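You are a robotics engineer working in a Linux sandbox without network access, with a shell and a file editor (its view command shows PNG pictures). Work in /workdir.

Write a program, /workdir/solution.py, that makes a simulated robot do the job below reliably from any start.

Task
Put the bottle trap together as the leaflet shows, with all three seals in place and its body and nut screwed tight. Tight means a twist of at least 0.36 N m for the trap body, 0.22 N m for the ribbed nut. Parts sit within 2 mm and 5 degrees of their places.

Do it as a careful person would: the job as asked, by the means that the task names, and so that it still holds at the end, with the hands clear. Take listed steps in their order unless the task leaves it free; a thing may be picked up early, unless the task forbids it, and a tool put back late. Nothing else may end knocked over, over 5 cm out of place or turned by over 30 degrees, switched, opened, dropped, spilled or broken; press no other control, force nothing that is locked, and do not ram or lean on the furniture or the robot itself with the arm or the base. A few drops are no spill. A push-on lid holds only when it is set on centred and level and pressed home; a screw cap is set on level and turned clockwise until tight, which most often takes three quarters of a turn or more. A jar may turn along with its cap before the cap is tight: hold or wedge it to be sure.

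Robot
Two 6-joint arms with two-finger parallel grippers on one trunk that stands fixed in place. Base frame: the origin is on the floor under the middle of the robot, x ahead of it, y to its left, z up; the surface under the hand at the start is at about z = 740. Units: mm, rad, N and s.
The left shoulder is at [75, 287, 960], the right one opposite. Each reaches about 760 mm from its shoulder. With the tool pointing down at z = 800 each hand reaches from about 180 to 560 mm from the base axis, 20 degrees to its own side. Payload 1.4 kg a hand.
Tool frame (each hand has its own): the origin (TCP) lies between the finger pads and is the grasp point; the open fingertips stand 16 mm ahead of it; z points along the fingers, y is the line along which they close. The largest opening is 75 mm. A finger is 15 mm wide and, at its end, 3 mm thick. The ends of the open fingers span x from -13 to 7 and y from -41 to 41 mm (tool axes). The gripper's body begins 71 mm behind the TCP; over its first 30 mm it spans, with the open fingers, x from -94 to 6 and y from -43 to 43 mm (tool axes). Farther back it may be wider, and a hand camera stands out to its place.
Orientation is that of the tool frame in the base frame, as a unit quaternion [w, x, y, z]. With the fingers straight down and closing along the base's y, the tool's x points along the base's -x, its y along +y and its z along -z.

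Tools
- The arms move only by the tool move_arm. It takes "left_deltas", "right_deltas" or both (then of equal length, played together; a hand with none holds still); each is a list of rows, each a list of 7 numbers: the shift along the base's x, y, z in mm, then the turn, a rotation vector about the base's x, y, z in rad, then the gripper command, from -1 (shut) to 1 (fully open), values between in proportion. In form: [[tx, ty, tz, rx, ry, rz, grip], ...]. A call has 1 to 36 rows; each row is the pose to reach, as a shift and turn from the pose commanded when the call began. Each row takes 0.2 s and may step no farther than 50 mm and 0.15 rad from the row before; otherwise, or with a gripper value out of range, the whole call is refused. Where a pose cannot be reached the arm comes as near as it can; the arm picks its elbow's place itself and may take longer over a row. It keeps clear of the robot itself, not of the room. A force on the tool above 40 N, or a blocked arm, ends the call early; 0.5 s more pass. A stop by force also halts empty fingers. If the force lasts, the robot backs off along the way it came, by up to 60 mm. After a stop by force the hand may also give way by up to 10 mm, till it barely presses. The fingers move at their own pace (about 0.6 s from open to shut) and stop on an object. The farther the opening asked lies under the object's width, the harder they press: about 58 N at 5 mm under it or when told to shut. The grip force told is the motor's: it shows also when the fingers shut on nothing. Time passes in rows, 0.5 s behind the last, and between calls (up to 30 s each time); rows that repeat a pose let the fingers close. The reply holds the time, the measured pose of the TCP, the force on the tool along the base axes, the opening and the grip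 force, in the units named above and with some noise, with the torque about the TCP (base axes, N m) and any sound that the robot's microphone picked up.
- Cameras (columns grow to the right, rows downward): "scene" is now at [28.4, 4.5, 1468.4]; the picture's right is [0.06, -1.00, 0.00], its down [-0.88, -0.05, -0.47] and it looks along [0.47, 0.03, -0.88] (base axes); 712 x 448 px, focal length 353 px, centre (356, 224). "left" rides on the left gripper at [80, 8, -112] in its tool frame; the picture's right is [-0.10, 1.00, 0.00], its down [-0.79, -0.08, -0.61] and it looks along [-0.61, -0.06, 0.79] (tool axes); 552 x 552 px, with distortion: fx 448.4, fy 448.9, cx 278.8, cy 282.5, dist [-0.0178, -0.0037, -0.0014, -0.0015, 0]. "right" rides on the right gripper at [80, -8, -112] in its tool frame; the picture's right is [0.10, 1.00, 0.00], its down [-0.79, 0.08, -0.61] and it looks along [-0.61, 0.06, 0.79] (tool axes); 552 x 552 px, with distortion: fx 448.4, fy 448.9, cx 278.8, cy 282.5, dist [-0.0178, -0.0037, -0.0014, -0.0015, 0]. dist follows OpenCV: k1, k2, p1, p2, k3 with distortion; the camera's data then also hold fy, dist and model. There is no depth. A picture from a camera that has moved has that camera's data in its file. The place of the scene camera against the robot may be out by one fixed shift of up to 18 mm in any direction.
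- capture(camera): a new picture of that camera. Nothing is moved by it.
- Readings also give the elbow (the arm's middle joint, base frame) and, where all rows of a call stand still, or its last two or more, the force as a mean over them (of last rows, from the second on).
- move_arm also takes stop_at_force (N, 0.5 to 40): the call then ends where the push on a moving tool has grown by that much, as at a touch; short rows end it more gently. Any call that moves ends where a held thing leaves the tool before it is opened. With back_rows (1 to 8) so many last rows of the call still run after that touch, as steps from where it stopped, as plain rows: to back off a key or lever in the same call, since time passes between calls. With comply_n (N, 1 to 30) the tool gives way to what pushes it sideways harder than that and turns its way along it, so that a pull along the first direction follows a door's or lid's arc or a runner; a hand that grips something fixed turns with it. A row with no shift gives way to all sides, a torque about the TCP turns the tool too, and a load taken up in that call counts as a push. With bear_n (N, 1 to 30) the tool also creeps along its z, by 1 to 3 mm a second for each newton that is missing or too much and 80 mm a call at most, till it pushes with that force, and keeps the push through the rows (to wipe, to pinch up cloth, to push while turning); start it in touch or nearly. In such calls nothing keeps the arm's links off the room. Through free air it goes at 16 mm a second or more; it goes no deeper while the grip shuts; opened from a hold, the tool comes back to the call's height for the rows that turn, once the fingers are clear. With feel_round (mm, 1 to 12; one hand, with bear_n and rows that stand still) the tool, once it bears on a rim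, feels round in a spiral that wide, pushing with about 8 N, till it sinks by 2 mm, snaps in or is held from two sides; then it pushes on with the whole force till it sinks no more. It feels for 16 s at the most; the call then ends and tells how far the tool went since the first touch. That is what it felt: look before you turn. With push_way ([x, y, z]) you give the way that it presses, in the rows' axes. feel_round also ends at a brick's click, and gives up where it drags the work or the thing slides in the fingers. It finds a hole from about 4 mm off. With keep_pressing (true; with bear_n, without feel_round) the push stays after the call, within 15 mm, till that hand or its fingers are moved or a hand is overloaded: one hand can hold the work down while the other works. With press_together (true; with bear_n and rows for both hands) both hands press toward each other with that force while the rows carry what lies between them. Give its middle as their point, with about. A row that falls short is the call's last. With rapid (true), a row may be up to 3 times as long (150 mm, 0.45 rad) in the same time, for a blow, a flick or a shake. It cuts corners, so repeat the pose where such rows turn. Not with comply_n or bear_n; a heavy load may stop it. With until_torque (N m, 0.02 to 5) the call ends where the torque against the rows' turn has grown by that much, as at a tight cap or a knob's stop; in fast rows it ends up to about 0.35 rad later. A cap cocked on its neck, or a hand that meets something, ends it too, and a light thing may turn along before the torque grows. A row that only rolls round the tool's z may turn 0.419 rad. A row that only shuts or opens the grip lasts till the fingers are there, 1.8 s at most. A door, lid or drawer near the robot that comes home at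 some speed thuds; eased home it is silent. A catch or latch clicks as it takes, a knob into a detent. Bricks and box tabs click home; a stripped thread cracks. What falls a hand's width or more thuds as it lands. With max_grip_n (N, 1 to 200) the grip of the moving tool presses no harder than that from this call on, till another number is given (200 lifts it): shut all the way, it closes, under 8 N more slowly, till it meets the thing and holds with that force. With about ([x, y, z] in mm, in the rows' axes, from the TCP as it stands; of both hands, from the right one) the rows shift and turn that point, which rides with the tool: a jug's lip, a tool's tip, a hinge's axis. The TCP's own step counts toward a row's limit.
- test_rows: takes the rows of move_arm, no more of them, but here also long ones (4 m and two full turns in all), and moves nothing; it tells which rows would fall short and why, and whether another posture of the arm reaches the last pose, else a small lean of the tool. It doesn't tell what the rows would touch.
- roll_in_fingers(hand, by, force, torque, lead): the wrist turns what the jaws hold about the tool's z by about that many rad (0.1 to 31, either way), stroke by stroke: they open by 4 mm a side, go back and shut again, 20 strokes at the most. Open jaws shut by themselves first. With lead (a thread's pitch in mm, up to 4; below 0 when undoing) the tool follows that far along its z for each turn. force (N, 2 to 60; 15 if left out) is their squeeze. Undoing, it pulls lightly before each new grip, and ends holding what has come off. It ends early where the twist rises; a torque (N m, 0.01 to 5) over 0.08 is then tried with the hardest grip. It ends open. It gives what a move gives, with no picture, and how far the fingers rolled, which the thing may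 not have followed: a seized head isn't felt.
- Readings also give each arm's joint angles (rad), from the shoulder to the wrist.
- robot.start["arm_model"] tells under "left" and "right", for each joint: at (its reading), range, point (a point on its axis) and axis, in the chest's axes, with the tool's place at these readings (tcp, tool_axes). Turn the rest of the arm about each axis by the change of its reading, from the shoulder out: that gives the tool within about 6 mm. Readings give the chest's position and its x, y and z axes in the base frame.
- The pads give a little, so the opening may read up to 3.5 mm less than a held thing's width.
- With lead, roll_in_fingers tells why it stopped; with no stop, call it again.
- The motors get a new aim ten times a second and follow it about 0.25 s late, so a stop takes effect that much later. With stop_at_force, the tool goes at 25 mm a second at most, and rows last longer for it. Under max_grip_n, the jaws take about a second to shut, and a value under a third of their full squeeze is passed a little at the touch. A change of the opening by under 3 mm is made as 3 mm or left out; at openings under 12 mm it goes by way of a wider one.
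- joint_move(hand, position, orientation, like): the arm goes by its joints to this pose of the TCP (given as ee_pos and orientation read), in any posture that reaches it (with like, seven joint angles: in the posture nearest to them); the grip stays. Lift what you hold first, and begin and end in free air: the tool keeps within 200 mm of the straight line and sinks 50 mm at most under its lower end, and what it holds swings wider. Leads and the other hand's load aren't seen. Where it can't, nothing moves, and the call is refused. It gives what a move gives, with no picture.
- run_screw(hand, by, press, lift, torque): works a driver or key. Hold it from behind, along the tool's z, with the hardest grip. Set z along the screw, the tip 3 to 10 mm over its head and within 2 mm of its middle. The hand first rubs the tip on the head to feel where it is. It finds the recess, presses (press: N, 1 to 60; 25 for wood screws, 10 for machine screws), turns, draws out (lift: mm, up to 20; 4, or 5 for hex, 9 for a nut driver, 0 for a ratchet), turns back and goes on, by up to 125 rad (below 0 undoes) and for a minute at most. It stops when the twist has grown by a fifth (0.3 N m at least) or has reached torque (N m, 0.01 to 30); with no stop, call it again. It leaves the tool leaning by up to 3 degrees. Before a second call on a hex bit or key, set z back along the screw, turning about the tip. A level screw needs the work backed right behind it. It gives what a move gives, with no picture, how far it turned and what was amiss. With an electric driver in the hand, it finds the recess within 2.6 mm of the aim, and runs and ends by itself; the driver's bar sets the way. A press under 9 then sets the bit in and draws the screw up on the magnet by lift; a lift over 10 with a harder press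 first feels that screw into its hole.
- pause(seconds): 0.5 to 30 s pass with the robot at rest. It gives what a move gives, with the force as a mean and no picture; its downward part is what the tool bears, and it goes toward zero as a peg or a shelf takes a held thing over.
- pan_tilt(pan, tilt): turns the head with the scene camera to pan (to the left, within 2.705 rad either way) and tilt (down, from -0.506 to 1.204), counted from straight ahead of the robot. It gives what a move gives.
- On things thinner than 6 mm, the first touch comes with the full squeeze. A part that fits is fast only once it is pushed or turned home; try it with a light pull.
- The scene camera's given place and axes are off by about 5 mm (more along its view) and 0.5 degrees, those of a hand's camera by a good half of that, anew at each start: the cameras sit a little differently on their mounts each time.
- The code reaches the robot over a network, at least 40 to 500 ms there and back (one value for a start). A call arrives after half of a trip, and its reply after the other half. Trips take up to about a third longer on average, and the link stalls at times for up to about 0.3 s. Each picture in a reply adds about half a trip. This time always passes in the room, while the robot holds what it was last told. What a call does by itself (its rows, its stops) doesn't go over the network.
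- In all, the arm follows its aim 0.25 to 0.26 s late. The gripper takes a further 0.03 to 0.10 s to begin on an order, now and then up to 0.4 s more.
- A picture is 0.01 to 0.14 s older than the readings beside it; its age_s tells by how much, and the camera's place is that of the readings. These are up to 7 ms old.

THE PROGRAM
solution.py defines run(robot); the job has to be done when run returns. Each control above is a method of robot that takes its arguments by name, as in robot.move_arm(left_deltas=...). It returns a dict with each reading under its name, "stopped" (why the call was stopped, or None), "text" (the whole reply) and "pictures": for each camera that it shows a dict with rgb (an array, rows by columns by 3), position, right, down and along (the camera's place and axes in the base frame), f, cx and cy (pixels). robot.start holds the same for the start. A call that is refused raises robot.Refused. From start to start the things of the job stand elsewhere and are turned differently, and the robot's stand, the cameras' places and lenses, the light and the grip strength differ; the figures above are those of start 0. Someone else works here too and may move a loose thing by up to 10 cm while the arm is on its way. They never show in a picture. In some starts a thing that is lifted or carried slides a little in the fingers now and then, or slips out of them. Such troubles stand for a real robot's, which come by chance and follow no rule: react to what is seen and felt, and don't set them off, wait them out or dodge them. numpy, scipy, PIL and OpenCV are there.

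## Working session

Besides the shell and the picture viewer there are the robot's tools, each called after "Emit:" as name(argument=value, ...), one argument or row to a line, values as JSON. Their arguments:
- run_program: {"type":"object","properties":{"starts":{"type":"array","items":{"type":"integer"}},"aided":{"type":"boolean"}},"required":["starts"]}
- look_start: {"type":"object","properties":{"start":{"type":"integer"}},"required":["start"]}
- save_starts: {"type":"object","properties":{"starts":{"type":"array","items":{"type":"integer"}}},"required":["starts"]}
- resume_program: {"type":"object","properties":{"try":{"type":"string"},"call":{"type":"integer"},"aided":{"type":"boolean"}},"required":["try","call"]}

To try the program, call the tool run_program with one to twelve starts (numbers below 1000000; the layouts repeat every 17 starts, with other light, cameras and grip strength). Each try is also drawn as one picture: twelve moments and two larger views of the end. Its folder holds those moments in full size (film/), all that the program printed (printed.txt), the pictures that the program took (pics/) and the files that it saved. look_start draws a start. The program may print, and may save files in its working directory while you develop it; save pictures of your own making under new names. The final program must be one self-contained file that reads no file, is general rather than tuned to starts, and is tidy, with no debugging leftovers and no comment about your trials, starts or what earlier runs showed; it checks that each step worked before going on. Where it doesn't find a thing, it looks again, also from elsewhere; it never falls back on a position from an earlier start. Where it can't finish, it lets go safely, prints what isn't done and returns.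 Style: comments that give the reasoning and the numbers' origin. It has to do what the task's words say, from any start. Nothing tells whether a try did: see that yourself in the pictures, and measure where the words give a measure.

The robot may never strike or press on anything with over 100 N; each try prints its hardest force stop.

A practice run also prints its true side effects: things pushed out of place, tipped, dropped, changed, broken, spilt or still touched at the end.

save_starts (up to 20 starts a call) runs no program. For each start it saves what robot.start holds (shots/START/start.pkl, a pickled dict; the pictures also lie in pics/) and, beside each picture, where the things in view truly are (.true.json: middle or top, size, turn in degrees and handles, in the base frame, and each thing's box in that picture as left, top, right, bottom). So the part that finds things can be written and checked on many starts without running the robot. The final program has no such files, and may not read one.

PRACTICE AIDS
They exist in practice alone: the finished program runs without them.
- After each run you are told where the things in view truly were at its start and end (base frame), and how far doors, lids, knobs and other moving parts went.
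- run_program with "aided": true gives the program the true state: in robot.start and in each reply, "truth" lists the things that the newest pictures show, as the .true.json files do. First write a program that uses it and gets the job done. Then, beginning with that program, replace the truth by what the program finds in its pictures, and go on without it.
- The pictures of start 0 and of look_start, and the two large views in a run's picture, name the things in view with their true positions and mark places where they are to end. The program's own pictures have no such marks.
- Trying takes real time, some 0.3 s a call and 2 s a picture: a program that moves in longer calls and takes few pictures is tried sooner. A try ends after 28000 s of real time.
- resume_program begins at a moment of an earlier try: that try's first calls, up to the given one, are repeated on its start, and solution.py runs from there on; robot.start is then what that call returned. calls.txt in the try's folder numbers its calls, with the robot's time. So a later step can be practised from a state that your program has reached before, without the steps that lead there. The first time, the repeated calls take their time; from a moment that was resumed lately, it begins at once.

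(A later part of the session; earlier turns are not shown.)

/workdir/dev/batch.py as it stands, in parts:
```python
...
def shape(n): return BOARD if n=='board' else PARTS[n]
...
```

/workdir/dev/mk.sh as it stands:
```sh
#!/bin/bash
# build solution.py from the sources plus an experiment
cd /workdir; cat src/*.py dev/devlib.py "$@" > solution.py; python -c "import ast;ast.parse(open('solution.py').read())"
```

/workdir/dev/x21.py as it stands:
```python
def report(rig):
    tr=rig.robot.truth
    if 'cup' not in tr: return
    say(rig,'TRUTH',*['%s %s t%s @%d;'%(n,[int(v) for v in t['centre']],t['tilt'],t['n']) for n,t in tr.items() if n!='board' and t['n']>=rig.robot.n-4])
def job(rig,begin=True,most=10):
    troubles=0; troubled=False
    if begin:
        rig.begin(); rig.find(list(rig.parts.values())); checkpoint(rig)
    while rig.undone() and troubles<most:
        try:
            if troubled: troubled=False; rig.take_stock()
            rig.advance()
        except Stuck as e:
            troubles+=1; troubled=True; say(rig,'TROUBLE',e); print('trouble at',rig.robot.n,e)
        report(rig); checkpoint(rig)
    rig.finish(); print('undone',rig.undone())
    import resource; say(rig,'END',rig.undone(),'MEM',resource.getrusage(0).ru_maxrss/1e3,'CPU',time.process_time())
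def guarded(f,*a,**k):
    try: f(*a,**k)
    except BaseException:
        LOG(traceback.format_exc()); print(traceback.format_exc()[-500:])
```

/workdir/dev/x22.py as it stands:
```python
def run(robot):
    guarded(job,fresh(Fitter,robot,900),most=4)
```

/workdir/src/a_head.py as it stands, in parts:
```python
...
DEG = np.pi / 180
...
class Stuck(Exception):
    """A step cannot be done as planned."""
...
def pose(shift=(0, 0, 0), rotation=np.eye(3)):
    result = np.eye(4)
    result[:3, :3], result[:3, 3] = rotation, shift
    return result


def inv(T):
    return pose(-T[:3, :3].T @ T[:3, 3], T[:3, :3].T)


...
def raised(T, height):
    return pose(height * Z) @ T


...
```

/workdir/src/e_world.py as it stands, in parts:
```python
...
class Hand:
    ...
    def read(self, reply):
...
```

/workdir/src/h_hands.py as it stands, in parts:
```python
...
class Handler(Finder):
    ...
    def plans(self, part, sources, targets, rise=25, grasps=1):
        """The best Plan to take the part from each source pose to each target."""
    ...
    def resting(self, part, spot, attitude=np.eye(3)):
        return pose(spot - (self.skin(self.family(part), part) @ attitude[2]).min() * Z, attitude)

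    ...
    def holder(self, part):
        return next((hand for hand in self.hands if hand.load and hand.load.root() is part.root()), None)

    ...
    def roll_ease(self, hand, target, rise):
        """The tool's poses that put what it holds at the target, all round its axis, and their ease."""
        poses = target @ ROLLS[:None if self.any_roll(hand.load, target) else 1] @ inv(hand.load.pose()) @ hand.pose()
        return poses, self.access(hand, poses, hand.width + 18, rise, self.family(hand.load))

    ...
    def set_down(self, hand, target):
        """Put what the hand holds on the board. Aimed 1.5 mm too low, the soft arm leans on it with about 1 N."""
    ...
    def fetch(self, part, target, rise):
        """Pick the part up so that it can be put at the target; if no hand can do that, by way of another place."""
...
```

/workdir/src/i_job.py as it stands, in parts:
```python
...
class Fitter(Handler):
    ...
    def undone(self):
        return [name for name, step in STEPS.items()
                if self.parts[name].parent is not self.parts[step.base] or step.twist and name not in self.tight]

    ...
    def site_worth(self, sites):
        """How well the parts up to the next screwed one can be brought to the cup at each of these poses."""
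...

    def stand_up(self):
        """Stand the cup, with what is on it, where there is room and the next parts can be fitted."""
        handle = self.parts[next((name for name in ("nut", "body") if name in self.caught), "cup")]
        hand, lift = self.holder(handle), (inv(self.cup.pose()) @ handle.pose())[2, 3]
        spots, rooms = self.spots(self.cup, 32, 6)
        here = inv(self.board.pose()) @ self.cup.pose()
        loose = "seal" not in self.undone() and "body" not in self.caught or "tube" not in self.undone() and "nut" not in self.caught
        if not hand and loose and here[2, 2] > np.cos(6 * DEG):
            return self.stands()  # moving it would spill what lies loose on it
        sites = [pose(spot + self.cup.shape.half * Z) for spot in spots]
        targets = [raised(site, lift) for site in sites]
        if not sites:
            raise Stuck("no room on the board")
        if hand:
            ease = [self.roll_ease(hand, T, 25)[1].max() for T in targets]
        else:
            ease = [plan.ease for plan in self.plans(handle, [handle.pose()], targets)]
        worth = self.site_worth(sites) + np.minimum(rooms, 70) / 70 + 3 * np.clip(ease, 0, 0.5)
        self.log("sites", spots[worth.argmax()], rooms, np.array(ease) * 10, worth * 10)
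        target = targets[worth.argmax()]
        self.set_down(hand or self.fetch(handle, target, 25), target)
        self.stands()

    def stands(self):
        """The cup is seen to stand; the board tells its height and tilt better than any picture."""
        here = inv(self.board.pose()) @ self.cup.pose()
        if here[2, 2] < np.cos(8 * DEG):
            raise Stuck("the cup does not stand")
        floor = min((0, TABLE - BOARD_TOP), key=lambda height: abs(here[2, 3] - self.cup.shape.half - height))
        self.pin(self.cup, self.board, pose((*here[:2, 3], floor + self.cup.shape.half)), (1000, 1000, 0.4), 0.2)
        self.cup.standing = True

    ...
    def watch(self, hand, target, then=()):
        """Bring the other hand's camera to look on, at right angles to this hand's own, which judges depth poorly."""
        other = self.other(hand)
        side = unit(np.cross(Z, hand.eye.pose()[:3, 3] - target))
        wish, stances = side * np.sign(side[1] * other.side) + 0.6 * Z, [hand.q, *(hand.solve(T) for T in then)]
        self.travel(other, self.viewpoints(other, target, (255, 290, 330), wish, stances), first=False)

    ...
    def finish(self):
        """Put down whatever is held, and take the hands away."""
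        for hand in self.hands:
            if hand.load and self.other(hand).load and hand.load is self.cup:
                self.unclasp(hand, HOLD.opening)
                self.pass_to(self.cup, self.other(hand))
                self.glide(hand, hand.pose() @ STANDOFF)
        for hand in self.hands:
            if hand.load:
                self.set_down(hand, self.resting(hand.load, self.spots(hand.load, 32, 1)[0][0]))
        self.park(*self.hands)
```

```bash
cd /workdir && cat src/b_shapes.py src/c_vision.py
```

```text
# ---------------------------------------------------------------------------------------------------------------
# Shapes. Each lists its edges as rows of (point, tangent, outward direction); an edge that is only a crease has
# no outward direction.

class Lathe:
    """A solid of revolution about z, from its closed (radius, height) outline, counter-clockwise. The corners
    listed in dull show no edge in a picture."""

    def __init__(self, outline, frame=np.eye(4), dull=()):
        self.frame, self.dull = frame, dull
        self.start = np.array(outline, float)
        self.run = np.roll(self.start, -1, axis=0) - self.start
        self.normal = unit(self.run[:, ::-1] * [1, -1])

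    def distance(self, points):
        """From points to the surface."""
        points = moved(inv(self.frame), points)
        away = np.stack([np.hypot(points[..., 0], points[..., 1]), points[..., 2]], axis=-1)[..., None, :] - self.start
        share = np.clip(np.sum(away * self.run, axis=-1) / np.sum(self.run ** 2, axis=-1), 0, 1)
        return np.sqrt(np.sum((away - share[..., None] * self.run) ** 2, axis=-1).min(axis=-1))

    def skin(self):
        """Points on the outer rims, which stand for the solid when it is carried."""
        rims = self.start[(self.normal[:, 0] > 0.5) | (np.roll(self.normal, 1, axis=0)[:, 0] > 0.5)]
        rims = rims[np.unique(np.round(rims[:, 1] / 12), return_index=True)[1]]
        rims = np.vstack([rims, rims.mean(axis=0), [rims[:, 0].min(), self.start[:, 1].min()]])
        a = np.arange(10) * np.pi / 5
        return moved(self.frame, np.vstack([np.c_[r * np.cos(a), r * np.sin(a), z + 0 * a] for r, z in rims]))

    def edges(self, eye, step):
        eye = moved(inv(self.frame), eye)
        away, bearing = np.hypot(eye[0], eye[1]), np.arctan2(eye[1], eye[0])
        rows = [np.zeros((0, 9))]
        for k, ((r, z), normal, run) in enumerate(zip(self.start, self.normal, self.run)):
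            before = self.normal[k - 1]
            if r > 0 and k not in self.dull:
                a = bearing + np.linspace(0, 2 * np.pi, int(2 * np.pi * r / step) + 4, endpoint=False)
                c, s = np.cos(a), np.sin(a)
                seen = [n[0] * (away * np.cos(a - bearing) - r) + n[1] * (eye[2] - z) > 0 for n in (before, normal)]
                rim = seen[0] != seen[1]
                crease = seen[0] & seen[1] & (before @ normal < 0.85)
                out = unit(before + normal)
                rows.append(np.c_[r * c, r * s, z + 0 * a, -s, c, 0 * a,
                                  np.c_[out[0] * c, out[0] * s, out[1] + 0 * a] * rim[:, None]][rim | crease])
            # The two lines where the cone of this segment turns away from the eye.
            limb = (normal[0] * r + normal[1] * (z - eye[2])) / (normal[0] * away + 1e-9)
            count = int(np.hypot(*run) / step + 0.5)
            if abs(limb) < 1 and normal[0] > 0.1 and count:
                along = [r, z] + (np.arange(count)[:, None] + 0.5) / count * run
                for a in bearing + np.array([1, -1]) * np.arccos(limb):
                    spin = np.array([[np.cos(a), np.sin(a), 0], [0, 0, 1]])
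                    rows.append(np.c_[along @ spin, np.tile(np.r_[unit(run) @ spin, normal @ spin], (count, 1))])
        rows = np.vstack(rows).reshape(-1, 3, 3) @ self.frame[:3, :3].T
        rows[:, 0] += self.frame[:3, 3]
        return rows

    def cuts(self, starts, ends):
        """Which of the segments from starts to ends pass through the surface."""
        P = moved(inv(self.frame), starts)
        D = moved(inv(self.frame), ends) - P
        (r0, z0), (dr, dz) = self.start.T, self.run.T
        # On a cone dz * radius = u + v t, which squared is a quadratic in t.
        u, v = dz * r0 + dr * (P[:, 2:] - z0), dr * D[:, 2:]
        flat = [np.sum(a[:, :2] * b[:, :2], axis=1, keepdims=True) for a, b in ((D, D), (P, D), (P, P))]
        a, b, c = dz ** 2 * flat[0] - v * v, dz ** 2 * flat[1] - u * v, dz ** 2 * flat[2] - u * u
        root = np.sqrt(np.maximum(b * b - a * c, 0))
        hit = np.zeros(len(P), bool)
        for sign in (1, -1):
            t = (-b + sign * root) / np.where(np.abs(a) > 1e-9, a, 1e-9)
            r = np.sqrt(np.maximum((flat[0] * t + 2 * flat[1]) * t + flat[2], 0)) - r0
            z = P[:, 2:] + t * D[:, 2:] - z0
            share = (r * dr + z * dz) / (dr * dr + dz * dz)
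            on_cone = np.abs(r * self.normal[:, 0] + z * self.normal[:, 1]) < 0.01
            hit |= (on_cone & (t > 0) & (t < 1) & (share >= 0) & (share <= 1)).any(axis=1)
        return hit


def line_edges(corners, outward, step):
    """Edge rows along a polyline."""
    rows = []
    for a, b in zip(corners[:-1], corners[1:]):
        a, b = np.array(a, float), np.array(b, float)
        count = max(1, int(np.linalg.norm(b - a) / step))
        rows += [[a + (b - a) * (k + 0.5) / count, unit(b - a), outward] for k in range(count)]
    return np.array(rows, float)


class Part:
    """A rigid thing made of lathes. Its origin lies on its axis at half height; z points up when it is fitted."""

    def __init__(self, paint, *lathes):
        self.paint, self.lathes = paint, lathes
        self.radius, self.half = lathes[0].start.max(axis=0)
        self.reach = max(np.linalg.norm(lathe.start, axis=1).max() for lathe in lathes)
        self.skin = np.vstack([lathe.skin() for lathe in lathes])

    def distance(self, points):
        return np.min([lathe.distance(points) for lathe in self.lathes], axis=0)

    def cuts(self, starts, ends):
        return np.any([lathe.cuts(starts, ends) for lathe in self.lathes], axis=0)

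    def edges(self, eye, step):
        """The edges that the eye sees, and the paint to look for at each."""
        rows = np.vstack([lathe.edges(eye, step) for lathe in self.lathes])
        sight = unit(eye - rows[:, 0])
        clear = rows[:, 0] + 0.3 * rows[:, 2] + 0.5 * sight
        seen = ~self.cuts(clear, eye[None])
        if self.paint != "plain":  # colour changes only where something else lies behind the edge
            seen &= rows[:, 2].any(axis=1) & ~self.cuts(clear, clear - 150 * sight)
        return rows[seen], np.full(seen.sum(), self.paint)


class Board:
    """The parts board with its rails and pegs; origin in the middle of its top, x along its length."""
    HALF = np.array([280.2, 135.2])
    CORNER = 15.0
    # Rails: middle x, middle y, half length; each is 4.6 mm wide and 9 mm high.
    RAILS = [(-130.0, -50.0, 34.0), (-100.0, -50.0, 34.0), (95.5, -50.0, 23.5), (114.5, -50.0, 23.5),
             (185.0, -50.0, 24.0), (205.0, -50.0, 24.0)]
    PEGS = [(-110.2, 64.2), (204.7, 49.7)]
    PEG = [(0, 0), (11.6, 0), (11.6, 13.7), (0, 13.7)]

    def __init__(self):
        self.pegs = [Lathe(self.PEG, pose([x, y, 0])) for x, y in self.PEGS]

    def fittings_distance(self, points):
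        rails = [box_distance(points, (x - 2.3, y - half, 0), (x + 2.3, y + half, 9)) for x, y, half in self.RAILS]
        return np.min(rails + [peg.distance(points) for peg in self.pegs], axis=0)

    def distance(self, points):
        return np.minimum(box_distance(points, np.r_[-self.HALF, -20], np.r_[self.HALF, 0]),
                          self.fittings_distance(points))

    def edges(self, eye, step):
        sides = []
        for out, along in ((X, Y), (-X, Y), (Y, X), (-Y, X)):
            middle = out * np.r_[self.HALF, 0]
            end = along * (np.r_[self.HALF, 0] - self.CORNER)
            # The edges are rounded: the wood ends near the foot of a side that faces the eye, else near its top.
            middle = middle - (7.6 if (eye - middle) @ out > 0 else 1.5) * Z
            sides.append(line_edges([middle - end, middle + end], out, 4.0))
        fittings = [peg.edges(eye, 2.5) for peg in self.pegs]
        fittings = [rows[rows[:, 2].any(axis=1) & (rows[:, 0, 2] > 5)] for rows in fittings]
        for x, y, half in self.RAILS:
            for side in (1, -1):
                flank = x + 2.3 * side
                fittings.append(line_edges([(flank, y - half, 8.8), (flank, y + half, 8.8)], side * X, 4.0))
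                fittings.append(line_edges([(x - 1, y + half * side, 8.8), (x + 1, y + half * side, 8.8)], side * Y, 1.0))
        sides, fittings = np.vstack(sides), np.vstack(fittings)
        return np.vstack([sides, fittings]), np.array(["wood"] * len(sides) + ["light"] * len(fittings))


class Leaflet:
    """The A3 sheet, leaning back on its stand; origin on the table under the middle of its foot."""
    WIDTH, LENGTH = 420.0, 297.0
    UP = np.array([0, np.sin(28 * DEG), np.cos(28 * DEG)])

    def distance(self, points):
        sheet = np.stack([points[..., 0], points @ np.cross(self.UP, X), points @ self.UP], axis=-1)
        return box_distance(sheet, (-self.WIDTH / 2, 0, -50), (self.WIDTH / 2, 100, self.LENGTH))

    def edges(self, eye, step):
        a, b = (side * self.WIDTH / 2 * X + 2 * Z for side in (-1, 1))
        up = self.LENGTH * self.UP
        rows = np.vstack([line_edges(ends, out, 8.0) for ends, out in
                          (([a, b], -self.UP), ([a + up, b + up], self.UP), ([a, a + up], -X), ([b, b + up], X))])
        return rows, np.full(len(rows), "light")


class Fingers:
    """The outline of both fingers as the hand's own camera sees it, in tool axes."""
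    # (x, distance outward from the pad, z), triangulated from pictures at several openings.
    PAD_SIDE = [(6, 0.1, 14.2), (-5.5, 0.1, 13.9), (-15.7, 0.2, 2.2), (-26.5, 0.8, -9.5), (-36.2, 1.4, -21.7)]
    BACK_SIDE = [(6.5, 2.7, 14.2), (6.7, 4.1, 7.2), (6.8, 5.4, -0.8), (7.1, 7.4, -11.8), (7.3, 12, -24.8),
                 (7.6, 17.2, -38.8)]

    def __init__(self, opening):
        self.opening = opening

    def place(self, points, side):
        return (np.array(points, float) + Y * self.opening / 2) * [1, side, 1]

    def edges(self, eye, step):
        rows = []
        for side in (1, -1):
            rows.append(line_edges(self.place(self.PAD_SIDE, side), -side * Y, 1.5))
            rows.append(line_edges(self.place(self.BACK_SIDE, side), side * Y, 1.5))
            rows.append(line_edges(self.place([(6.5, 0.8, 14.7), (6.5, 2.0, 14.7)], side), Z, 0.3))
        rows = np.vstack(rows)
        return rows, np.full(len(rows), "black")

    def corners(self):
        """Sets of points whose hulls cover each finger, in two pieces, and the carriage behind them."""
        tip = self.PAD_SIDE[:4] + self.BACK_SIDE[:4] + [(7, 0, -12), (-27, 6, -11), (-6, 2.7, 14.5)]
        root = [(x, y, z) for z, back, thick in ((-10, -28, 7.4), (-36, -48, 17), (-50, -93, 28), (-66, -93, 28))
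                for x in (back, 7.5) for y in (1, thick)]
        carriage = [(x, y, z) for x in (-94, -2) for y in (-60, 60) for z in (-61, -95)]
        return [self.place(piece, side) for piece in (tip, root) for side in (1, -1)] + [np.array(carriage, float)]


def ring_outline(radius, half_width, half_height):
    a = np.linspace(0, 2 * np.pi, 16, endpoint=False)
    return np.c_[radius + half_width * np.cos(a), half_height * np.sin(a)]


# Outlines measured in close-up pictures of the parts.
PARTS = {
    "cup": Part("plain", Lathe([(0, -27), (25.9, -27), (27.7, -23.5), (28.4, 10.9), (30, 10.9), (30, 15.4),
                                (26.65, 15.4), (26.65, 26.5), (23.65, 26.5), (23.65, -24), (0, -24)])),
    "seal": Part("black", Lathe(ring_outline(28.35, 1.7, 1.7))),
    "body": Part("plain",
                 Lathe([(27.4, -41), (30, -41), (30, -32), (28.6, -28), (27.45, 21.2), (22.2, 29), (22.2, 41),
                        (19.5, 41), (19.5, 24.7), (16.15, 24.7), (16.15, 22.2), (24.8, 20), (24.8, -34), (27.4, -34)],
                       dull=[9]),
                 Lathe([(17.1, 22), (17.1, 39.2), (20.15, 39.2), (20.15, 55.6), (14.5, 55.6), (14.5, 22)],
                       pose([0, 0, -3], turn(Y * np.pi / 2)), dull=[0, 5])),
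    "tube": Part("plain", Lathe([(13.15, -48.45), (15.85, -48.45), (15.85, 37.4), (18.7, 37.4), (18.7, 48.45),
                                 (16.9, 48.45), (16.9, 39.8), (13.15, 39.8)])),
    "cone": Part("red", Lathe([(16.5, -3.8), (18.5, -3.8), (22, 0.8), (22, 3.7), (16.5, 3.7)])),
    "nut": Part("plain", Lathe([(23.8, -9.1), (26.3, -9.1), (26.2, 9.3), (16.9, 9.3), (16.9, 7.2), (23.8, 7.2)])),
    "pipe": Part("plain", Lathe([(13.3, -41.35), (15.9, -41.35), (15.9, 31.3), (24, 31.3), (24, 41.35), (21.7, 41.35),
                                 (21.7, 35.35), (13.3, 35.35)])),
    "washer": Part("blue", Lathe(ring_outline(17.1, 3.3, 2.25))),
}
BOARD, LEAFLET = Board(), Leaflet()
# ---------------------------------------------------------------------------------------------------------------
# Fitting a shape's edges to a picture.

class Picture:
    """A picture without lens distortion, with the layers in which each paint stands out."""
    BINS = 8  # edge directions per half turn

    def __init__(self, data):
        self.f, self.centre = data["f"], np.array([data["cx"], data["cy"]]) - 0.5
        rgb = data["rgb"].astype(np.float32)
        if "dist" in data:
            given = np.array([[self.f, 0, self.centre[0]], [0, data["fy"], self.centre[1]], [0, 0, 1]])
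            ideal = np.array([[self.f, 0, self.centre[0]], [0, self.f, self.centre[1]], [0, 0, 1]])
            maps = cv2.initUndistortRectifyMap(given, np.array(data["dist"]), None, ideal, rgb.shape[1::-1],
                                               cv2.CV_32FC1)
            rgb = cv2.remap(rgb, *maps, cv2.INTER_CUBIC, borderMode=cv2.BORDER_REPLICATE)
        self.rgb = np.maximum(cv2.GaussianBlur(rgb, (0, 0), 0.7), 0)
        self.size = np.array(rgb.shape[1::-1])
        self.free = np.zeros(rgb.shape[:2], np.uint8)
        self.free[6:-6, 6:-6] = 1
        self.slopes, self.maps, self.small = {}, {}, None

    def coarse(self):
        """A copy at half size, in which edges are found from farther off."""
        if self.small is None:
            self.small = copy.copy(self)
            self.small.f, self.small.centre, self.small.size = self.f / 2, self.centre / 2 - 0.25, self.size // 2
            self.small.rgb = cv2.resize(self.rgb, tuple(self.small.size), interpolation=cv2.INTER_AREA)
            self.small.free, self.small.slopes, self.small.maps = self.free[::2, ::2], {}, {}
        return self.small

    def project(self, points):
        return self.f * points[..., :2] / np.maximum(points[..., 2:], 1.0) + self.centre

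    def cover(self, points, margin):
        """Leave out what the hull of these points (camera axes) hides, and a margin in pixels round it."""
        points = points[points[:, 2] > 5]
        if len(points) > 2:
            hull = cv2.convexHull(np.clip(self.project(points), -9000, 9000).round().astype(np.int32))
            cv2.fillConvexPoly(self.free, hull, 0)
            cv2.polylines(self.free, [hull], True, 0, 2 * margin)

    def shows(self, pixels):
        u, v = np.moveaxis(np.clip(pixels.round(), 0, self.size - 1).astype(int), -1, 0)
        return self.free[v, u] > 0

    def slope(self, paint):
        """The gradient that points into a thing of this paint, relative to the brightness there, and the size
        at which it counts half: three times the picture's grain, and no less than a step of about 4 %."""
        if paint not in self.slopes:
            r, g, b = np.moveaxis(self.rgb, -1, 0)
            grey = (r + 2 * g + b) / 4
            level = cv2.GaussianBlur(grey, (0, 0), 2.0) + 25
            layers = {"plain": [grey, r - b], "black": [-r], "light": [g], "red": [r - 1.5 * g], "blue": [b - r],
                      "wood": [np.log((r + 8) / (b + 8)) * 100]}[paint]
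            slopes = [np.dstack([cv2.Sobel(layer, cv2.CV_32F, 1 - k, k) / 8 for k in (0, 1)]) for layer in layers]
            slope = slopes[0]
            if len(slopes) > 1:  # add a change of colour to one of brightness, whichever way they point
                slope = slope + slopes[1] * np.sign(np.sum(slope * slopes[1], axis=2, keepdims=True)) * 0.7
            slope = slope / (100 if paint == "wood" else level[..., None])
            least = {"plain": 0.012, "black": 0.04, "light": 0.025, "red": 0.04, "blue": 0.04, "wood": 0.05}[paint]
            self.slopes[paint] = slope, max(least, 3 * float(np.median(np.abs(slope[::5, ::5]))))
        return self.slopes[paint]

    def edge_map(self, paint):
        """Per direction, how clearly (in %) an edge runs within about 2 pixels, less what is usual round there."""
        if paint not in self.maps:
            slope, half = self.slope(paint)
            size = np.hypot(slope[..., 0], slope[..., 1])
            clear = size ** 2 / (size ** 2 + (1.5 * half) ** 2)
            layers = []
            for a in np.arange(self.BINS if paint == "plain" else 2 * self.BINS) * np.pi / self.BINS:
                facing = (slope @ np.float32([np.cos(a), np.sin(a)])) / (size + 1e-6)
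                facing = np.abs(facing) if paint == "plain" else facing
                layer = clear * np.clip((facing - 0.88) / 0.09, 0, 1)
                layer = cv2.GaussianBlur(cv2.dilate(cv2.blur(layer, (2, 2)), np.ones((3, 3))), (0, 0), 1.2)
                layers.append(np.int8(100 * (layer - 0.6 * cv2.blur(layer, (21, 21))) * self.free))
            self.maps[paint] = np.array(layers)
        return self.maps[paint]

    def support(self, pixels, inward, paints):
        """The edge map's value for each edge point; pixels may have further axes in front."""
        u, v = (np.clip(pixels[..., k] + 0.5, 0, self.size[k] - 1).astype(np.int32) for k in (0, 1))
        bins = np.round(np.arctan2(inward[:, 1], inward[:, 0]) * self.BINS / np.pi).astype(int)
        result = np.zeros(u.shape, np.float32)
        for paint in set(paints):
            mine, layers = paints == paint, self.edge_map(paint)
            result[..., mine] = layers[bins[mine] % len(layers), v[..., mine], u[..., mine]]
        return result / 100

    def peaks(self, pixels, inward, paints, reach):
        """Offsets along each normal at which an edge of the same direction crosses it, and how clear they are."""
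        offsets = np.arange(-reach - 1, reach + 2, 1.0)
        along = inward[:, ::-1] * [1, -1]
        clear = np.zeros((len(pixels), len(offsets)))
        for paint in set(paints):
            mine = paints == paint
            slope, half = self.slope(paint)
            across = sideways = 0
            for shift in (-1.5, 0, 1.5):
                at = ((pixels + shift * along)[mine, None] + offsets[:, None] * inward[mine, None]).astype(np.float32)
                found = cv2.remap(slope, at[..., 0], at[..., 1], cv2.INTER_LINEAR)
                normal = np.sum(found * inward[mine, None], axis=2)
                across = across + (np.abs(normal) if paint == "plain" else normal) / 3
                sideways = sideways + np.abs(np.sum(found * along[mine, None], axis=2)) / 3
            clear[mine] = np.where(across > 1.5 * sideways, across, 0) / half
        before, here, after = clear[:, :-2], clear[:, 1:-1], clear[:, 2:]
        fine = 0.5 * (before - after) / np.minimum(before - 2 * here + after, -1e-6)
        weight = np.where((here > before) & (here >= after), here ** 2 / (here ** 2 + 1), 0)
        best = np.argsort(-weight, axis=1)[:, :4]
        return (np.take_along_axis(offsets[1:-1] + np.clip(fine, -0.5, 0.5), best, axis=1),
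                np.take_along_axis(weight, best, axis=1))


@functools.lru_cache(maxsize=600)
def edges_from(shape, direction, distance, focal_length):
    """Edges hardly change with the eye's place, so they are worked out once for each rounded one."""
    return shape.edges(unit(np.array(direction, float)) * distance, max(1.0, 4 * distance / focal_length))


class Outline:
    """A shape's visible edges in a picture at pose T (camera axes), and how they move when T is nudged."""

    def __init__(self, picture, shape, T, blockers=(), rough=False):
        eye = inv(T)[:3, 3]
        distance = 400.0 if rough else 1.08 ** round(np.log(np.linalg.norm(eye)) / np.log(1.08))
        rows, paints = edges_from(shape, tuple(np.round(unit(eye) * (5 if rough else 30))), distance, round(picture.f))
        self.whole = len(rows)
        points = moved(T, rows[:, 0])
        keep = points[:, 2] > 30
        if not rough:
            keep &= picture.shows(picture.project(points))
        for other, place in blockers:
            nearest = np.linalg.norm(np.cross(unit(points), place[:3, 3]), axis=1)
            test = keep & (nearest < other.reach)
            if test.any():
                keep[test] = ~other.cuts(moved(inv(place), points[test] - 0.7 * unit(points[test])), inv(place)[None, :3, 3])
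        self.rows, self.paints, points = rows[keep], paints[keep], points[keep]
        self.pixels = picture.project(points)
        lens = np.zeros((len(points), 2, 3))
        lens[:, 0, 0] = lens[:, 1, 1] = 1
        lens[:, :, 2] = -points[:, :2] / points[:, 2:]
        lens = (lens * picture.f / points[:, 2:, None]) @ T[:3, :3]
        self.flow = np.concatenate([lens, np.cross(self.rows[:, :1], lens)], axis=2)
        tangent, outward = (np.einsum("nij,nj->ni", lens, self.rows[:, k]) for k in (1, 2))
        self.inward = unit(tangent[:, ::-1] * [1, -1])
        self.inward[np.sum(self.inward * outward, axis=1) > 0] *= -1
        self.rate = np.einsum("ni,nij->nj", self.inward, self.flow)
        self.lengthwise = np.abs(self.rows[:, 1, 2]) > 0.5


def balanced(values, lengthwise):
    """The mean over a part's edge points, marked down if only its sides or only its rims fit, as straight lines do."""
    mean = values.mean(axis=-1)
    if min(lengthwise.mean(), 1 - lengthwise.mean()) < 0.1:
        return mean
    return 0.5 * mean + 0.5 * np.minimum(values[..., lengthwise].mean(axis=-1), values[..., ~lengthwise].mean(axis=-1))


class Fit:
    """A shape's pose in camera axes, fitted to the picture from a start, under a Gaussian prior."""
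    PIXEL_NOISE = 0.8  # of one edge point; twice what is seen, because neighbours err alike

    def __init__(self, picture, shape, start, prior, spread, blockers=(), rounds=(6, 4, 3)):
        self.pose, self.quality, self.likeness, self.count, self.share = start, 0.0, 0.0, 0, 0.0
        self.info, self.pull, self.surprise = np.zeros((6, 6)), np.zeros(6), 0.0
        prior_info = np.linalg.inv(spread)
        for reach in rounds:
            outline = Outline(picture, shape, self.pose, blockers)
            self.count, self.share = len(outline.pixels), len(outline.pixels) / max(outline.whole, 1)
            if self.count < 12:
                self.quality = self.likeness = 0.0
                return
            offsets, clear = picture.peaks(outline.pixels, outline.inward, outline.paints, reach)
            home, d = gap(self.pose, prior), np.zeros(6)
            # Soft assignment of edges, with a tolerance that shrinks; 0.15 stands for "no edge here".
            for tolerance in np.geomspace(reach / 2, 0.8, 8):
                belief = clear * np.exp(-0.5 * ((offsets - (outline.rate @ d)[:, None]) / tolerance) ** 2)
                total = belief.sum(axis=1)
                target, weight = np.sum(belief * offsets, axis=1) / (total + 1e-9), total / (total + 0.15)
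                weighted = outline.rate.T * weight / max(self.PIXEL_NOISE, tolerance) ** 2
                self.info = weighted @ outline.rate
                d = np.linalg.solve(self.info + prior_info, weighted @ target + prior_info @ home)
            self.pull = weighted @ (target - outline.rate @ d)
            self.pose = self.pose @ nudge(d)
            self.quality = float(belief.max(axis=1).mean())
        # Bare wood inside the outline speaks against it: there red is over twice blue, on the plastic it is not.
        inside = np.clip(outline.pixels + 3 * outline.inward, 0, picture.size - 1).astype(int)
        red, _, blue = picture.rgb[inside[:, 1], inside[:, 0]].T
        wood = np.mean((red > 2 * blue + 8) & (outline.paints == "plain"))
        self.likeness = float(balanced(belief.max(axis=1), outline.lengthwise) * min(1, 1.25 - wood))
        home = gap(self.pose, prior)
        self.surprise = float(home @ prior_info @ home)


def match(picture, shape, prior, spread, blockers=()):
    """The best Fit within a prior. Where that leaves the edges several pixels of play, poses drawn from it are
    first tried against the edge maps, and the best ones bred, so that the fit starts at the right edges."""
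    outline = Outline(picture, shape, prior, blockers)
    starts = [prior]
    if len(outline.pixels) >= 12:
        few = slice(None, None, len(outline.pixels) // 150 + 1)
        flow, root = outline.flow[few], np.linalg.cholesky(spread)
        play = np.sqrt(np.mean(np.sum((flow @ root) ** 2, axis=(1, 2))))
        if play > 1.5:
            random = np.random.default_rng(0)
            draws = 1.3 * random.standard_normal((int(np.clip(12 * play ** 2, 400, 8000)), 6))
            for scatter in (6, 3, 1.5, 0):
                pixels = outline.pixels[few] + np.moveaxis(flow @ root @ draws.T, 2, 0)
                score = picture.support(pixels, outline.inward[few], outline.paints[few]).mean(axis=1)
                draws = draws[np.argsort(0.004 * np.sum(draws ** 2, axis=1) - score)[:40]]
                if scatter:
                    children = np.repeat(draws, 20, axis=0)
                    draws = np.vstack([draws, children + min(0.7, scatter / play) * random.standard_normal(children.shape)])
            chosen = [np.zeros(6)]
            for draw in draws:
                apart = [np.sqrt(np.mean((outline.rate @ root @ (draw - other)) ** 2)) for other in chosen]
                if min(apart) > 2 and len(chosen) < 4:
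                    chosen.append(draw)
            starts = [prior @ nudge(root @ draw) for draw in chosen]
    fits = [Fit(picture, shape, start, prior, spread, blockers) for start in starts]
    most = max(fit.count for fit in fits) + 1
    return max(fits, key=lambda fit: fit.quality * np.sqrt(fit.count / most) - 0.003 * fit.surprise)
```

```bash
cd /workdir && python - <<'E'
import re
s=open('src/i_job.py').read()
a=s.index("    def stand_up(self):"); b=s.index("    def stands(self):")
s=s[:a]+'''    def stand_up(self):
        """Stand the cup, with what is on it, where there is room and the next parts can be fitted."""
        handle = self.parts[next((name for name in ("nut", "body") if name in self.caught), "cup")]
        hand, lift = self.holder(handle), (inv(self.cup.pose()) @ handle.pose())[2, 3]
        here = inv(self.board.pose()) @ self.cup.pose()
        loose = "seal" not in self.undone() and "body" not in self.caught or "tube" not in self.undone() and "nut" not in self.caught
        if not hand and loose and here[2, 2] > np.cos(6 * DEG):
            return self.stands()  # moving it would spill what lies loose on it
        spots, rooms = self.spots(self.cup, 32, 14)
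        if not len(spots):
            raise Stuck("no room on the board")
        sites = np.array([pose(spot + self.cup.shape.half * Z) for spot in spots])
        if hand:
            ease = np.array([self.roll_ease(hand, T, 25)[1].max() for T in raised(sites, lift)])
        else:
            ease = np.array([plan.ease for plan in self.plans(handle, [handle.pose()], raised(sites, lift))])
        # Near the robot's middle line the second hand can come to look on.
        worth = np.minimum(rooms, 70) / 70 + 3 * np.clip(ease, 0, 0.5) - np.abs(spots[:, 1]) / 300 - 10 * (ease < 0.05)
        best = np.argsort(-worth)[:6]
        best = best[np.argmax(worth[best] + self.site_worth(sites[best]))]
        self.log("site", spots[best], rooms[best], ease[best], worth[best])
        target = raised(sites[best], lift)
        self.set_down(hand or self.fetch(handle, target, 25), target)
        self.stands()

'''+s[b:]
s=s.replace("(255, 290, 330), wish","(255, 290, 330, 380), wish")
s=s.replace('''            if hand.load:
                self.set_down(hand, self.resting(hand.load, self.spots(hand.load, 32, 1)[0][0]))
''','''            if hand.load:
                stops = [self.resting(hand.load, spot) for spot in self.spots(hand.load, 32, 14)[0]]
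                self.set_down(hand, max(stops, key=lambda T: min(self.roll_ease(hand, T, 25)[1].max(), 0.5)))
''')
open('src/i_job.py','w').write(s)
E
dev/mk.sh dev/x21.py dev/x22.py; cat dev/rp.py; (time python dev/dry.py 9 4f) 2>&1 | tail -60; tail -70 log.txt
```

```text
# offline: replay the replies of a run
import glob,pickle,sys,time
for _f in sorted(glob.glob('/workdir/src/*.py'))+['/workdir/dev/devlib.py']: exec(compile(open(_f).read(),_f,'exec'))
def LOG(*a): print(*[round(float(x),2) if isinstance(x,(float,np.floating)) else x for x in a])
def replies(p):
    f=open('/workdir/runs/%s/replies.pkl'%p,'rb'); L=[]
    while True:
        try: L.append(pickle.load(f))
        except EOFError: return L
class Replay:
    class Refused(Exception): pass
    def __init__(s,run): s.L=replies(run); s.start=s.L[0][2]; s.k=0
    def __getattr__(s,name):
        def call(**kw):
            s.k+=1
            assert s.L[s.k][0]==name,(s.k,name,s.L[s.k][0])
            return s.L[s.k][2]
        return call
def sheet(ims,n,name):
    ims=list(ims)
    while len(ims)%n: ims.append(ims[0]*0)
    cv2.imwrite('/workdir/pics/'+name,np.vstack([np.hstack(ims[i:i+n]) for i in range(0,len(ims),n)])[:,:,::-1].astype(np.uint8))
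Rig.look=_look
def offline(folder,call,cls=None):
    class R: start={}; Refused=Exception
    cwd=os.getcwd(); os.chdir('/tmp')
    rig=restore(cls or Fitter,R,folder,call); os.chdir(cwd); return rig
#### layout 9
[0 0/1] site [353.5 -53.3 750. ] 36.24 1.0 1.84
[0 0/2] plan cup 1.0 left tilt 0.0
[16 24/2] plan seal 0.99 right tilt 15.0
[27 48/3] watch moved dist 290 slant 74 apart 129
[36 57/3] plan body 1.0 left tilt 75.0
[47 80/4] watch moved dist 255 slant 50 apart 98
[68 125/4] watch moved dist 255 slant 38 apart 49
[70 137/5] station 2.67 [420.  80. 910.] [-0.5 -0.8  0.4] 1.6
[94 188/6] site [353.5 -53.3 749.9] 36.24 1.0 1.84
[102 201/8] plan tube 1.0 right tilt 15.0
[113 223/9] watch moved dist 255 slant 74 apart 89
[129 240/9] plan cone 1.0 right tilt 0.0
[140 262/10] watch moved dist 255 slant 62 apart 93
[149 271/10] plan nut 1.0 right tilt 30.0
[160 295/11] watch moved dist 255 slant 74 apart 93
[181 338/11] watch moved dist 255 slant 50 apart 72
[183 351/12] station 2.67 [420.  80. 910.] [-0.5 -0.8  0.4] 1.6
[207 402/13] site [376.   19.5 749.9] 168.0 0.54 2.44
[216 422/13] plan pipe 1.0 right tilt 30.0
[226 443/14] watch moved dist 255 slant 62 apart 93
[236 454/14] plan washer 1.0 right tilt 30.0
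[246 471/14] watch moved dist 255 slant 62 apart 85
[256 484/14] END []
#### layout 4f
[0 0/1] site [423.2 113.  750. ] 26.05 1.0 1.5
[0 0/2] plan cup 1.0 left tilt 15.0
[16 22/2] plan seal 1.0 left tilt 0.0
[27 46/3] watch moved dist 290 slant 62 apart 45
[36 54/3] plan body 0.56 left tilt 60.0
[46 78/4] watch moved dist 255 slant 74 apart 142
[67 121/4] watch moved dist 255 slant 74 apart 95
[69 133/5] station 2.57 [380. -80. 940.] [-0.6  0.6  0.4] 1.6
[93 184/6] site [465.2 140.2 750. ] 81.41 0.83 2.03
[101 201/6] plan tube 1.0 left tilt 30.0
[111 220/7] watch moved dist 255 slant 74 apart 98
[127 237/7] plan cone 1.0 left tilt 15.0
[138 257/7] watch moved dist 255 slant 62 apart 89
[147 266/8] plan nut 1.0 left tilt 15.0
[158 287/8] watch moved dist 255 slant 74 apart 99
[179 330/8] watch moved dist 255 slant 74 apart 98
[180 337/9] station 2.57 [380. -80. 940.] [-0.6  0.6  0.4] 1.58
[204 391/10] site [465.2 140.2 749.9] 81.41 0.74 2.03
[212 408/11] plan pipe 0.96 left tilt 15.0
[222 426/11] watch moved dist 255 slant 62 apart 93
[232 437/11] plan washer 1.0 left tilt 30.0
[243 459/12] watch moved dist 255 slant 74 apart 85
[253 472/12] END []

real	0m26.808s
user	0m30.344s
sys	0m1.047stail: cannot open 'log.txt' for reading: No such file or directory
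```

Emit:
run_program(
  starts=[1,2,4,9,12,13,5,7],
  aided=true,
)

```text
start 1: the program ran to its end; ended at 380 s after 170 calls; force stops 0; side effects: trap cup is still touched; trap seal is still touched; picture: runs/028_start1/film.png
truly, at the start (base frame, mm): trap cup middle [474.0, -28.0, 777.0], turned -57.0 degrees; cup seal middle [283.0, 85.0, 761.0], turned -84.0 degrees; dip tube middle [234.0, -38.0, 798.0], turned 170.0 degrees; cone washer middle [307.0, -134.0, 763.0], turned -84.0 degrees; inlet pipe middle [436.0, -248.0, 791.0], turned -157.0 degrees; flat washer middle [317.0, -224.0, 761.0], turned -84.0 degrees; trap body middle [404.0, 124.0, 779.0], turned -63.0 degrees; ribbed nut middle [264.0, -293.0, 759.0], turned 14.0 degrees; trap parts board middle [345.0, -24.0, 752.0], turned -84.0 degrees; trap leaflet middle [673.0, -15.0, 873.0], turned -83.0 degrees
truly, at the end (base frame, mm): trap cup middle [255.0, -327.0, 947.0], turned -62.0 degrees; cup seal middle [255.0, -332.0, 980.0], turned -52.0 degrees; dip tube middle [234.0, -38.0, 798.0], turned 170.0 degrees; cone washer middle [307.0, -134.0, 763.0], turned -84.0 degrees; inlet pipe middle [436.0, -248.0, 791.0], turned -157.0 degrees; flat washer middle [317.0, -224.0, 761.0], turned -84.0 degrees; trap body middle [404.0, 124.0, 779.0], turned -63.0 degrees; ribbed nut middle [264.0, -293.0, 759.0], turned 14.0 degrees; trap leaflet middle [673.0, -15.0, 873.0], turned -83.0 degrees; trap parts board middle [345.0, -24.0, 752.0], turned -84.0 degrees
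trouble at 55 the seal is not on its seat
trouble at 69 the cup is not where it was
trouble at 121 not found: cup
trouble at 170 not found: cup
y", line 1971, in finish
    self.set_down(hand, max(stops, key=lambda T: min(self.roll_ease(hand, T, 25)[1].max(), 0.5)))
    ~~~~~~~~~~~~~^^^^^^^^^^^^^^^^^^^^^^^^^^^^^^^^^^^^^^^^^^^^^^^^^^^^^^^^^^^^^^^^^^^^^^^^^^^^^^^^
  File "solution.py", line 1576, in set_down
    self.carry(hand, target, 25)
    ~~~~~~~~~~^^^^^^^^^^^^^^^^^^
  File "solution.py", line 1565, in carry
    raise Stuck("no way to take the %s to its place" % hand.load.name)
<run_path>.Stuck: no way to take the seal to its place

start 2: the program ran to its end; ended at 319 s after 167 calls; force stops 0; side effects: none; picture: runs/028_start2/film.png
truly, at the start (base frame, mm): trap cup middle [295.0, 143.0, 777.0], turned -113.0 degrees; cup seal middle [317.0, 254.0, 761.0], turned -96.0 degrees; dip tube middle [405.0, 174.0, 798.0], turned 169.0 degrees; cone washer middle [294.0, 35.0, 763.0], turned -96.0 degrees; inlet pipe middle [392.0, -138.0, 791.0], turned 28.0 degrees; flat washer middle [285.0, -54.0, 761.0], turned -96.0 degrees; trap body middle [491.0, 130.0, 773.0], turned -67.0 degrees; ribbed nut middle [370.0, 330.0, 759.0], turned -31.0 degrees; trap parts board middle [355.0, 135.0, 752.0], turned -96.0 degrees; trap leaflet middle [683.0, 97.0, 873.0], turned -83.0 degrees
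truly, at the end (base frame, mm): trap cup middle [395.0, 52.0, 777.0], turned -161.0 degrees; cup seal middle [395.0, 52.0, 794.0], turned 61.0 degrees; dip tube middle [405.0, 174.0, 798.0], turned 169.0 degrees; cone washer middle [294.0, 35.0, 763.0], turned -96.0 degrees; inlet pipe middle [392.0, -138.0, 791.0], turned 28.0 degrees; flat washer middle [285.0, -54.0, 761.0], turned -96.0 degrees; trap body middle [491.0, 130.0, 773.0], turned -67.0 degrees; ribbed nut middle [370.0, 330.0, 759.0], turned -31.0 degrees; trap parts board middle [355.0, 135.0, 752.0], turned -96.0 degrees
trouble at 56 a part slipped out of the fingers
trouble at 102 out of reach
trouble at 105 the seal is not where it was
trouble at 166 not found: seal
undone ['seal', 'body', 'tube', 'cone', 'nut', 'pipe', 'washer']

start 4: the program ran to its end; ended at 652 s after 390 calls; force stops 0; side effects: none; picture: runs/028_start4/film.png
truly, at the start (base frame, mm): trap cup middle [513.0, 58.0, 777.0], turned -72.0 degrees; cup seal middle [410.0, 199.0, 761.0], turned -94.0 degrees; dip tube middle [583.0, 277.0, 798.0], turned -157.0 degrees; cone washer middle [394.0, -21.0, 763.0], turned -94.0 degrees; inlet pipe middle [360.0, 66.0, 791.0], turned -160.0 degrees; flat washer middle [387.0, -110.0, 761.0], turned -94.0 degrees; trap body middle [391.0, 322.0, 776.0], turned 107.0 degrees; ribbed nut middle [316.0, -46.0, 759.0], turned 156.0 degrees; trap parts board middle [451.0, 81.0, 752.0], turned -94.0 degrees
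truly, at the end (base frame, mm): trap cup middle [466.0, 140.0, 777.0], turned 88.0 degrees; cone washer middle [466.0, 140.0, 877.0], turned -90.0 degrees; inlet pipe middle [466.0, 140.0, 906.0], turned -157.0 degrees; flat washer middle [465.0, 140.0, 944.0], turned -54.0 degrees; trap body middle [453.0, 142.0, 836.0], turned 170.0 degrees; ribbed nut middle [466.0, 140.0, 875.0], turned 77.0 degrees; trap parts board middle [451.0, 81.0, 752.0], turned -94.0 degrees
undone []

start 9: the program ran to its end; ended at 491 s after 249 calls; force stops 0; side effects: none; picture: runs/028_start9/film.png
truly, at the start (base frame, mm): trap cup middle [518.0, 172.0, 777.0], turned 156.0 degrees; cup seal middle [371.0, 85.0, 761.0], turned -84.0 degrees; dip tube middle [399.0, 20.0, 798.0], turned -100.0 degrees; cone washer middle [392.0, -135.0, 763.0], turned -84.0 degrees; inlet pipe middle [524.0, -272.0, 791.0], turned -16.0 degrees; flat washer middle [400.0, -224.0, 761.0], turned -84.0 degrees; trap body middle [380.0, 222.0, 776.0], turned 125.0 degrees; ribbed nut middle [560.0, -89.0, 759.0], turned 81.0 degrees; trap parts board middle [431.0, -25.0, 752.0], turned -84.0 degrees
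truly, at the end (base frame, mm): trap cup middle [351.0, -52.0, 777.0], turned -36.0 degrees; cup seal middle [351.0, -53.0, 794.0], turned -152.0 degrees; dip tube middle [351.0, -52.0, 825.0], turned -102.0 degrees; cone washer middle [351.0, -52.0, 877.0], turned 46.0 degrees; inlet pipe middle [524.0, -272.0, 791.0], turned -16.0 degrees; flat washer middle [400.0, -224.0, 761.0], turned -84.0 degrees; trap body middle [363.0, -45.0, 836.0], turned 31.0 degrees; ribbed nut middle [560.0, -89.0, 759.0], turned 81.0 degrees; trap parts board middle [431.0, -25.0, 752.0], turned -84.0 degrees
trouble at 20 the cup is not where it was
trouble at 236 the fingers missed the nut
trouble at 239 a straight move leaves the reach of the arm
trouble at 248 the fingers missed the nut
undone ['nut', 'pipe', 'washer']

start 12: the program ran to its end; ended at 723 s after 432 calls; force stops 0; side effects: none; picture: runs/028_start12/film.png
truly, at the start (base frame, mm): trap cup middle [539.0, 19.0, 777.0], turned 159.0 degrees; cup seal middle [387.0, 121.0, 761.0], turned -82.0 degrees; dip tube middle [553.0, 124.0, 798.0], turned 149.0 degrees; cone washer middle [419.0, -97.0, 763.0], turned -82.0 degrees; inlet pipe middle [371.0, -262.0, 791.0], turned -132.0 degrees; flat washer middle [433.0, -186.0, 761.0], turned -82.0 degrees; trap body middle [389.0, 241.0, 776.0], turned -178.0 degrees; ribbed nut middle [338.0, -115.0, 759.0], turned -141.0 degrees; trap parts board middle [454.0, 14.0, 752.0], turned -82.0 degrees
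truly, at the end (base frame, mm): trap cup middle [377.0, -39.0, 777.0], turned -48.0 degrees; cup seal middle [376.0, -38.0, 794.0], turned -73.0 degrees; inlet pipe middle [377.0, -39.0, 906.0], turned -45.0 degrees; flat washer middle [376.0, -39.0, 944.0], turned -25.0 degrees; trap body middle [390.0, -41.0, 836.0], turned -9.0 degrees; ribbed nut middle [377.0, -39.0, 875.0], turned -23.0 degrees
trouble at 30 a part slipped out of the fingers
undone []

start 13: the program ran to its end; ended at 764 s after 407 calls; force stops 0; side effects: none; picture: runs/028_start13/film.png
truly, at the start (base frame, mm): trap cup middle [397.0, 102.0, 777.0], turned -68.0 degrees; cup seal middle [403.0, 213.0, 761.0], turned -92.0 degrees; dip tube middle [543.0, 111.0, 798.0], turned 164.0 degrees; cone washer middle [396.0, -7.0, 763.0], turned -92.0 degrees; inlet pipe middle [576.0, -29.0, 791.0], turned 153.0 degrees; flat washer middle [393.0, -97.0, 761.0], turned -92.0 degrees; trap body middle [564.0, 287.0, 776.0], turned -40.0 degrees; ribbed nut middle [496.0, 45.0, 759.0], turned 168.0 degrees; trap parts board middle [450.0, 96.0, 752.0], turned -92.0 degrees
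truly, at the end (base frame, mm): trap cup middle [469.0, 84.0, 777.0], turned -104.0 degrees; cone washer middle [469.0, 84.0, 877.0], turned -95.0 degrees; inlet pipe middle [470.0, 85.0, 906.0], turned 169.0 degrees; flat washer middle [470.0, 85.0, 944.0], turned -69.0 degrees; trap body middle [473.0, 97.0, 836.0], turned 72.0 degrees; ribbed nut middle [469.0, 84.0, 875.0], turned -129.0 degrees; trap parts board middle [450.0, 96.0, 752.0], turned -92.0 degrees
trouble at 374 the washer is not on its seat
undone []

start 5: the program ran to its end; ended at 474 s after 310 calls; force stops 0; side effects: none; picture: runs/028_start5/film.png
truly, at the start (base frame, mm): trap cup middle [516.0, -108.0, 777.0], turned 129.0 degrees; cup seal middle [356.0, 74.0, 761.0], turned -87.0 degrees; dip tube middle [473.0, 304.0, 757.0], turned 3.0 degrees; cone washer middle [366.0, -146.0, 763.0], turned -87.0 degrees; inlet pipe middle [322.0, -51.0, 791.0], turned 99.0 degrees; flat washer middle [370.0, -236.0, 761.0], turned -87.0 degrees; trap body middle [480.0, 129.0, 777.0], turned -89.0 degrees; ribbed nut middle [510.0, -272.0, 759.0], turned -132.0 degrees; trap parts board middle [411.0, -39.0, 752.0], turned -87.0 degrees
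truly, at the end (base frame, mm): trap cup middle [321.0, 137.0, 777.0], turned -132.0 degrees; cup seal middle [321.0, 138.0, 794.0], turned -92.0 degrees; dip tube middle [321.0, 138.0, 825.0], turned -96.0 degrees; cone washer middle [366.0, -146.0, 763.0], turned -87.0 degrees; inlet pipe middle [322.0, -51.0, 791.0], turned 99.0 degrees; flat washer middle [370.0, -236.0, 761.0], turned -87.0 degrees; trap body middle [334.0, 135.0, 836.0], turned -12.0 degrees; ribbed nut middle [510.0, -273.0, 759.0], turned -132.0 degrees; trap parts board middle [411.0, -39.0, 752.0], turned -87.0 degrees
trouble at 49 the fingers missed the seal
trouble at 231 the tube does not go in
trouble at 278 the tube does not go in
trouble at 309 the tube is not on its seat
undone ['tube', 'cone', 'nut', 'pipe', 'washer']

start 7: the program ran to its end; ended at 436 s after 185 calls; force stops 0; side effects: none; picture: runs/028_start7/film.png
truly, at the start (base frame, mm): trap cup middle [548.0, 113.0, 774.0], turned -171.0 degrees; cup seal middle [349.0, 75.0, 761.0], turned -92.0 degrees; dip tube middle [208.0, -95.0, 755.0], turned -81.0 degrees; cone washer middle [342.0, -145.0, 763.0], turned -92.0 degrees; inlet pipe middle [444.0, 9.0, 791.0], turned 50.0 degrees; flat washer middle [339.0, -235.0, 761.0], turned -92.0 degrees; trap body middle [471.0, 225.0, 775.0], turned 20.0 degrees; ribbed nut middle [535.0, -88.0, 758.0], turned -38.0 degrees; trap parts board middle [395.0, -42.0, 752.0], turned -92.0 degrees
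truly, at the end (base frame, mm): trap cup middle [315.0, 9.0, 777.0], turned -18.0 degrees; cup seal middle [316.0, 9.0, 794.0], turned 56.0 degrees; dip tube middle [208.0, -95.0, 755.0], turned -81.0 degrees; cone washer middle [342.0, -145.0, 763.0], turned -92.0 degrees; inlet pipe middle [444.0, 9.0, 791.0], turned 50.0 degrees; flat washer middle [339.0, -235.0, 761.0], turned -92.0 degrees; trap body middle [303.0, 6.0, 836.0], turned -166.0 degrees; ribbed nut middle [535.0, -88.0, 758.0], turned -38.0 degrees; trap parts board middle [395.0, -42.0, 752.0], turned -92.0 degrees
trouble at 181 no hand can take the tube to its place
trouble at 182 no hand can take the tube to its place
trouble at 183 no hand can take the tube to its place
trouble at 184 no hand can take the tube to its place
undone ['tube', 'cone', 'nut', 'pipe', 'washer']
```

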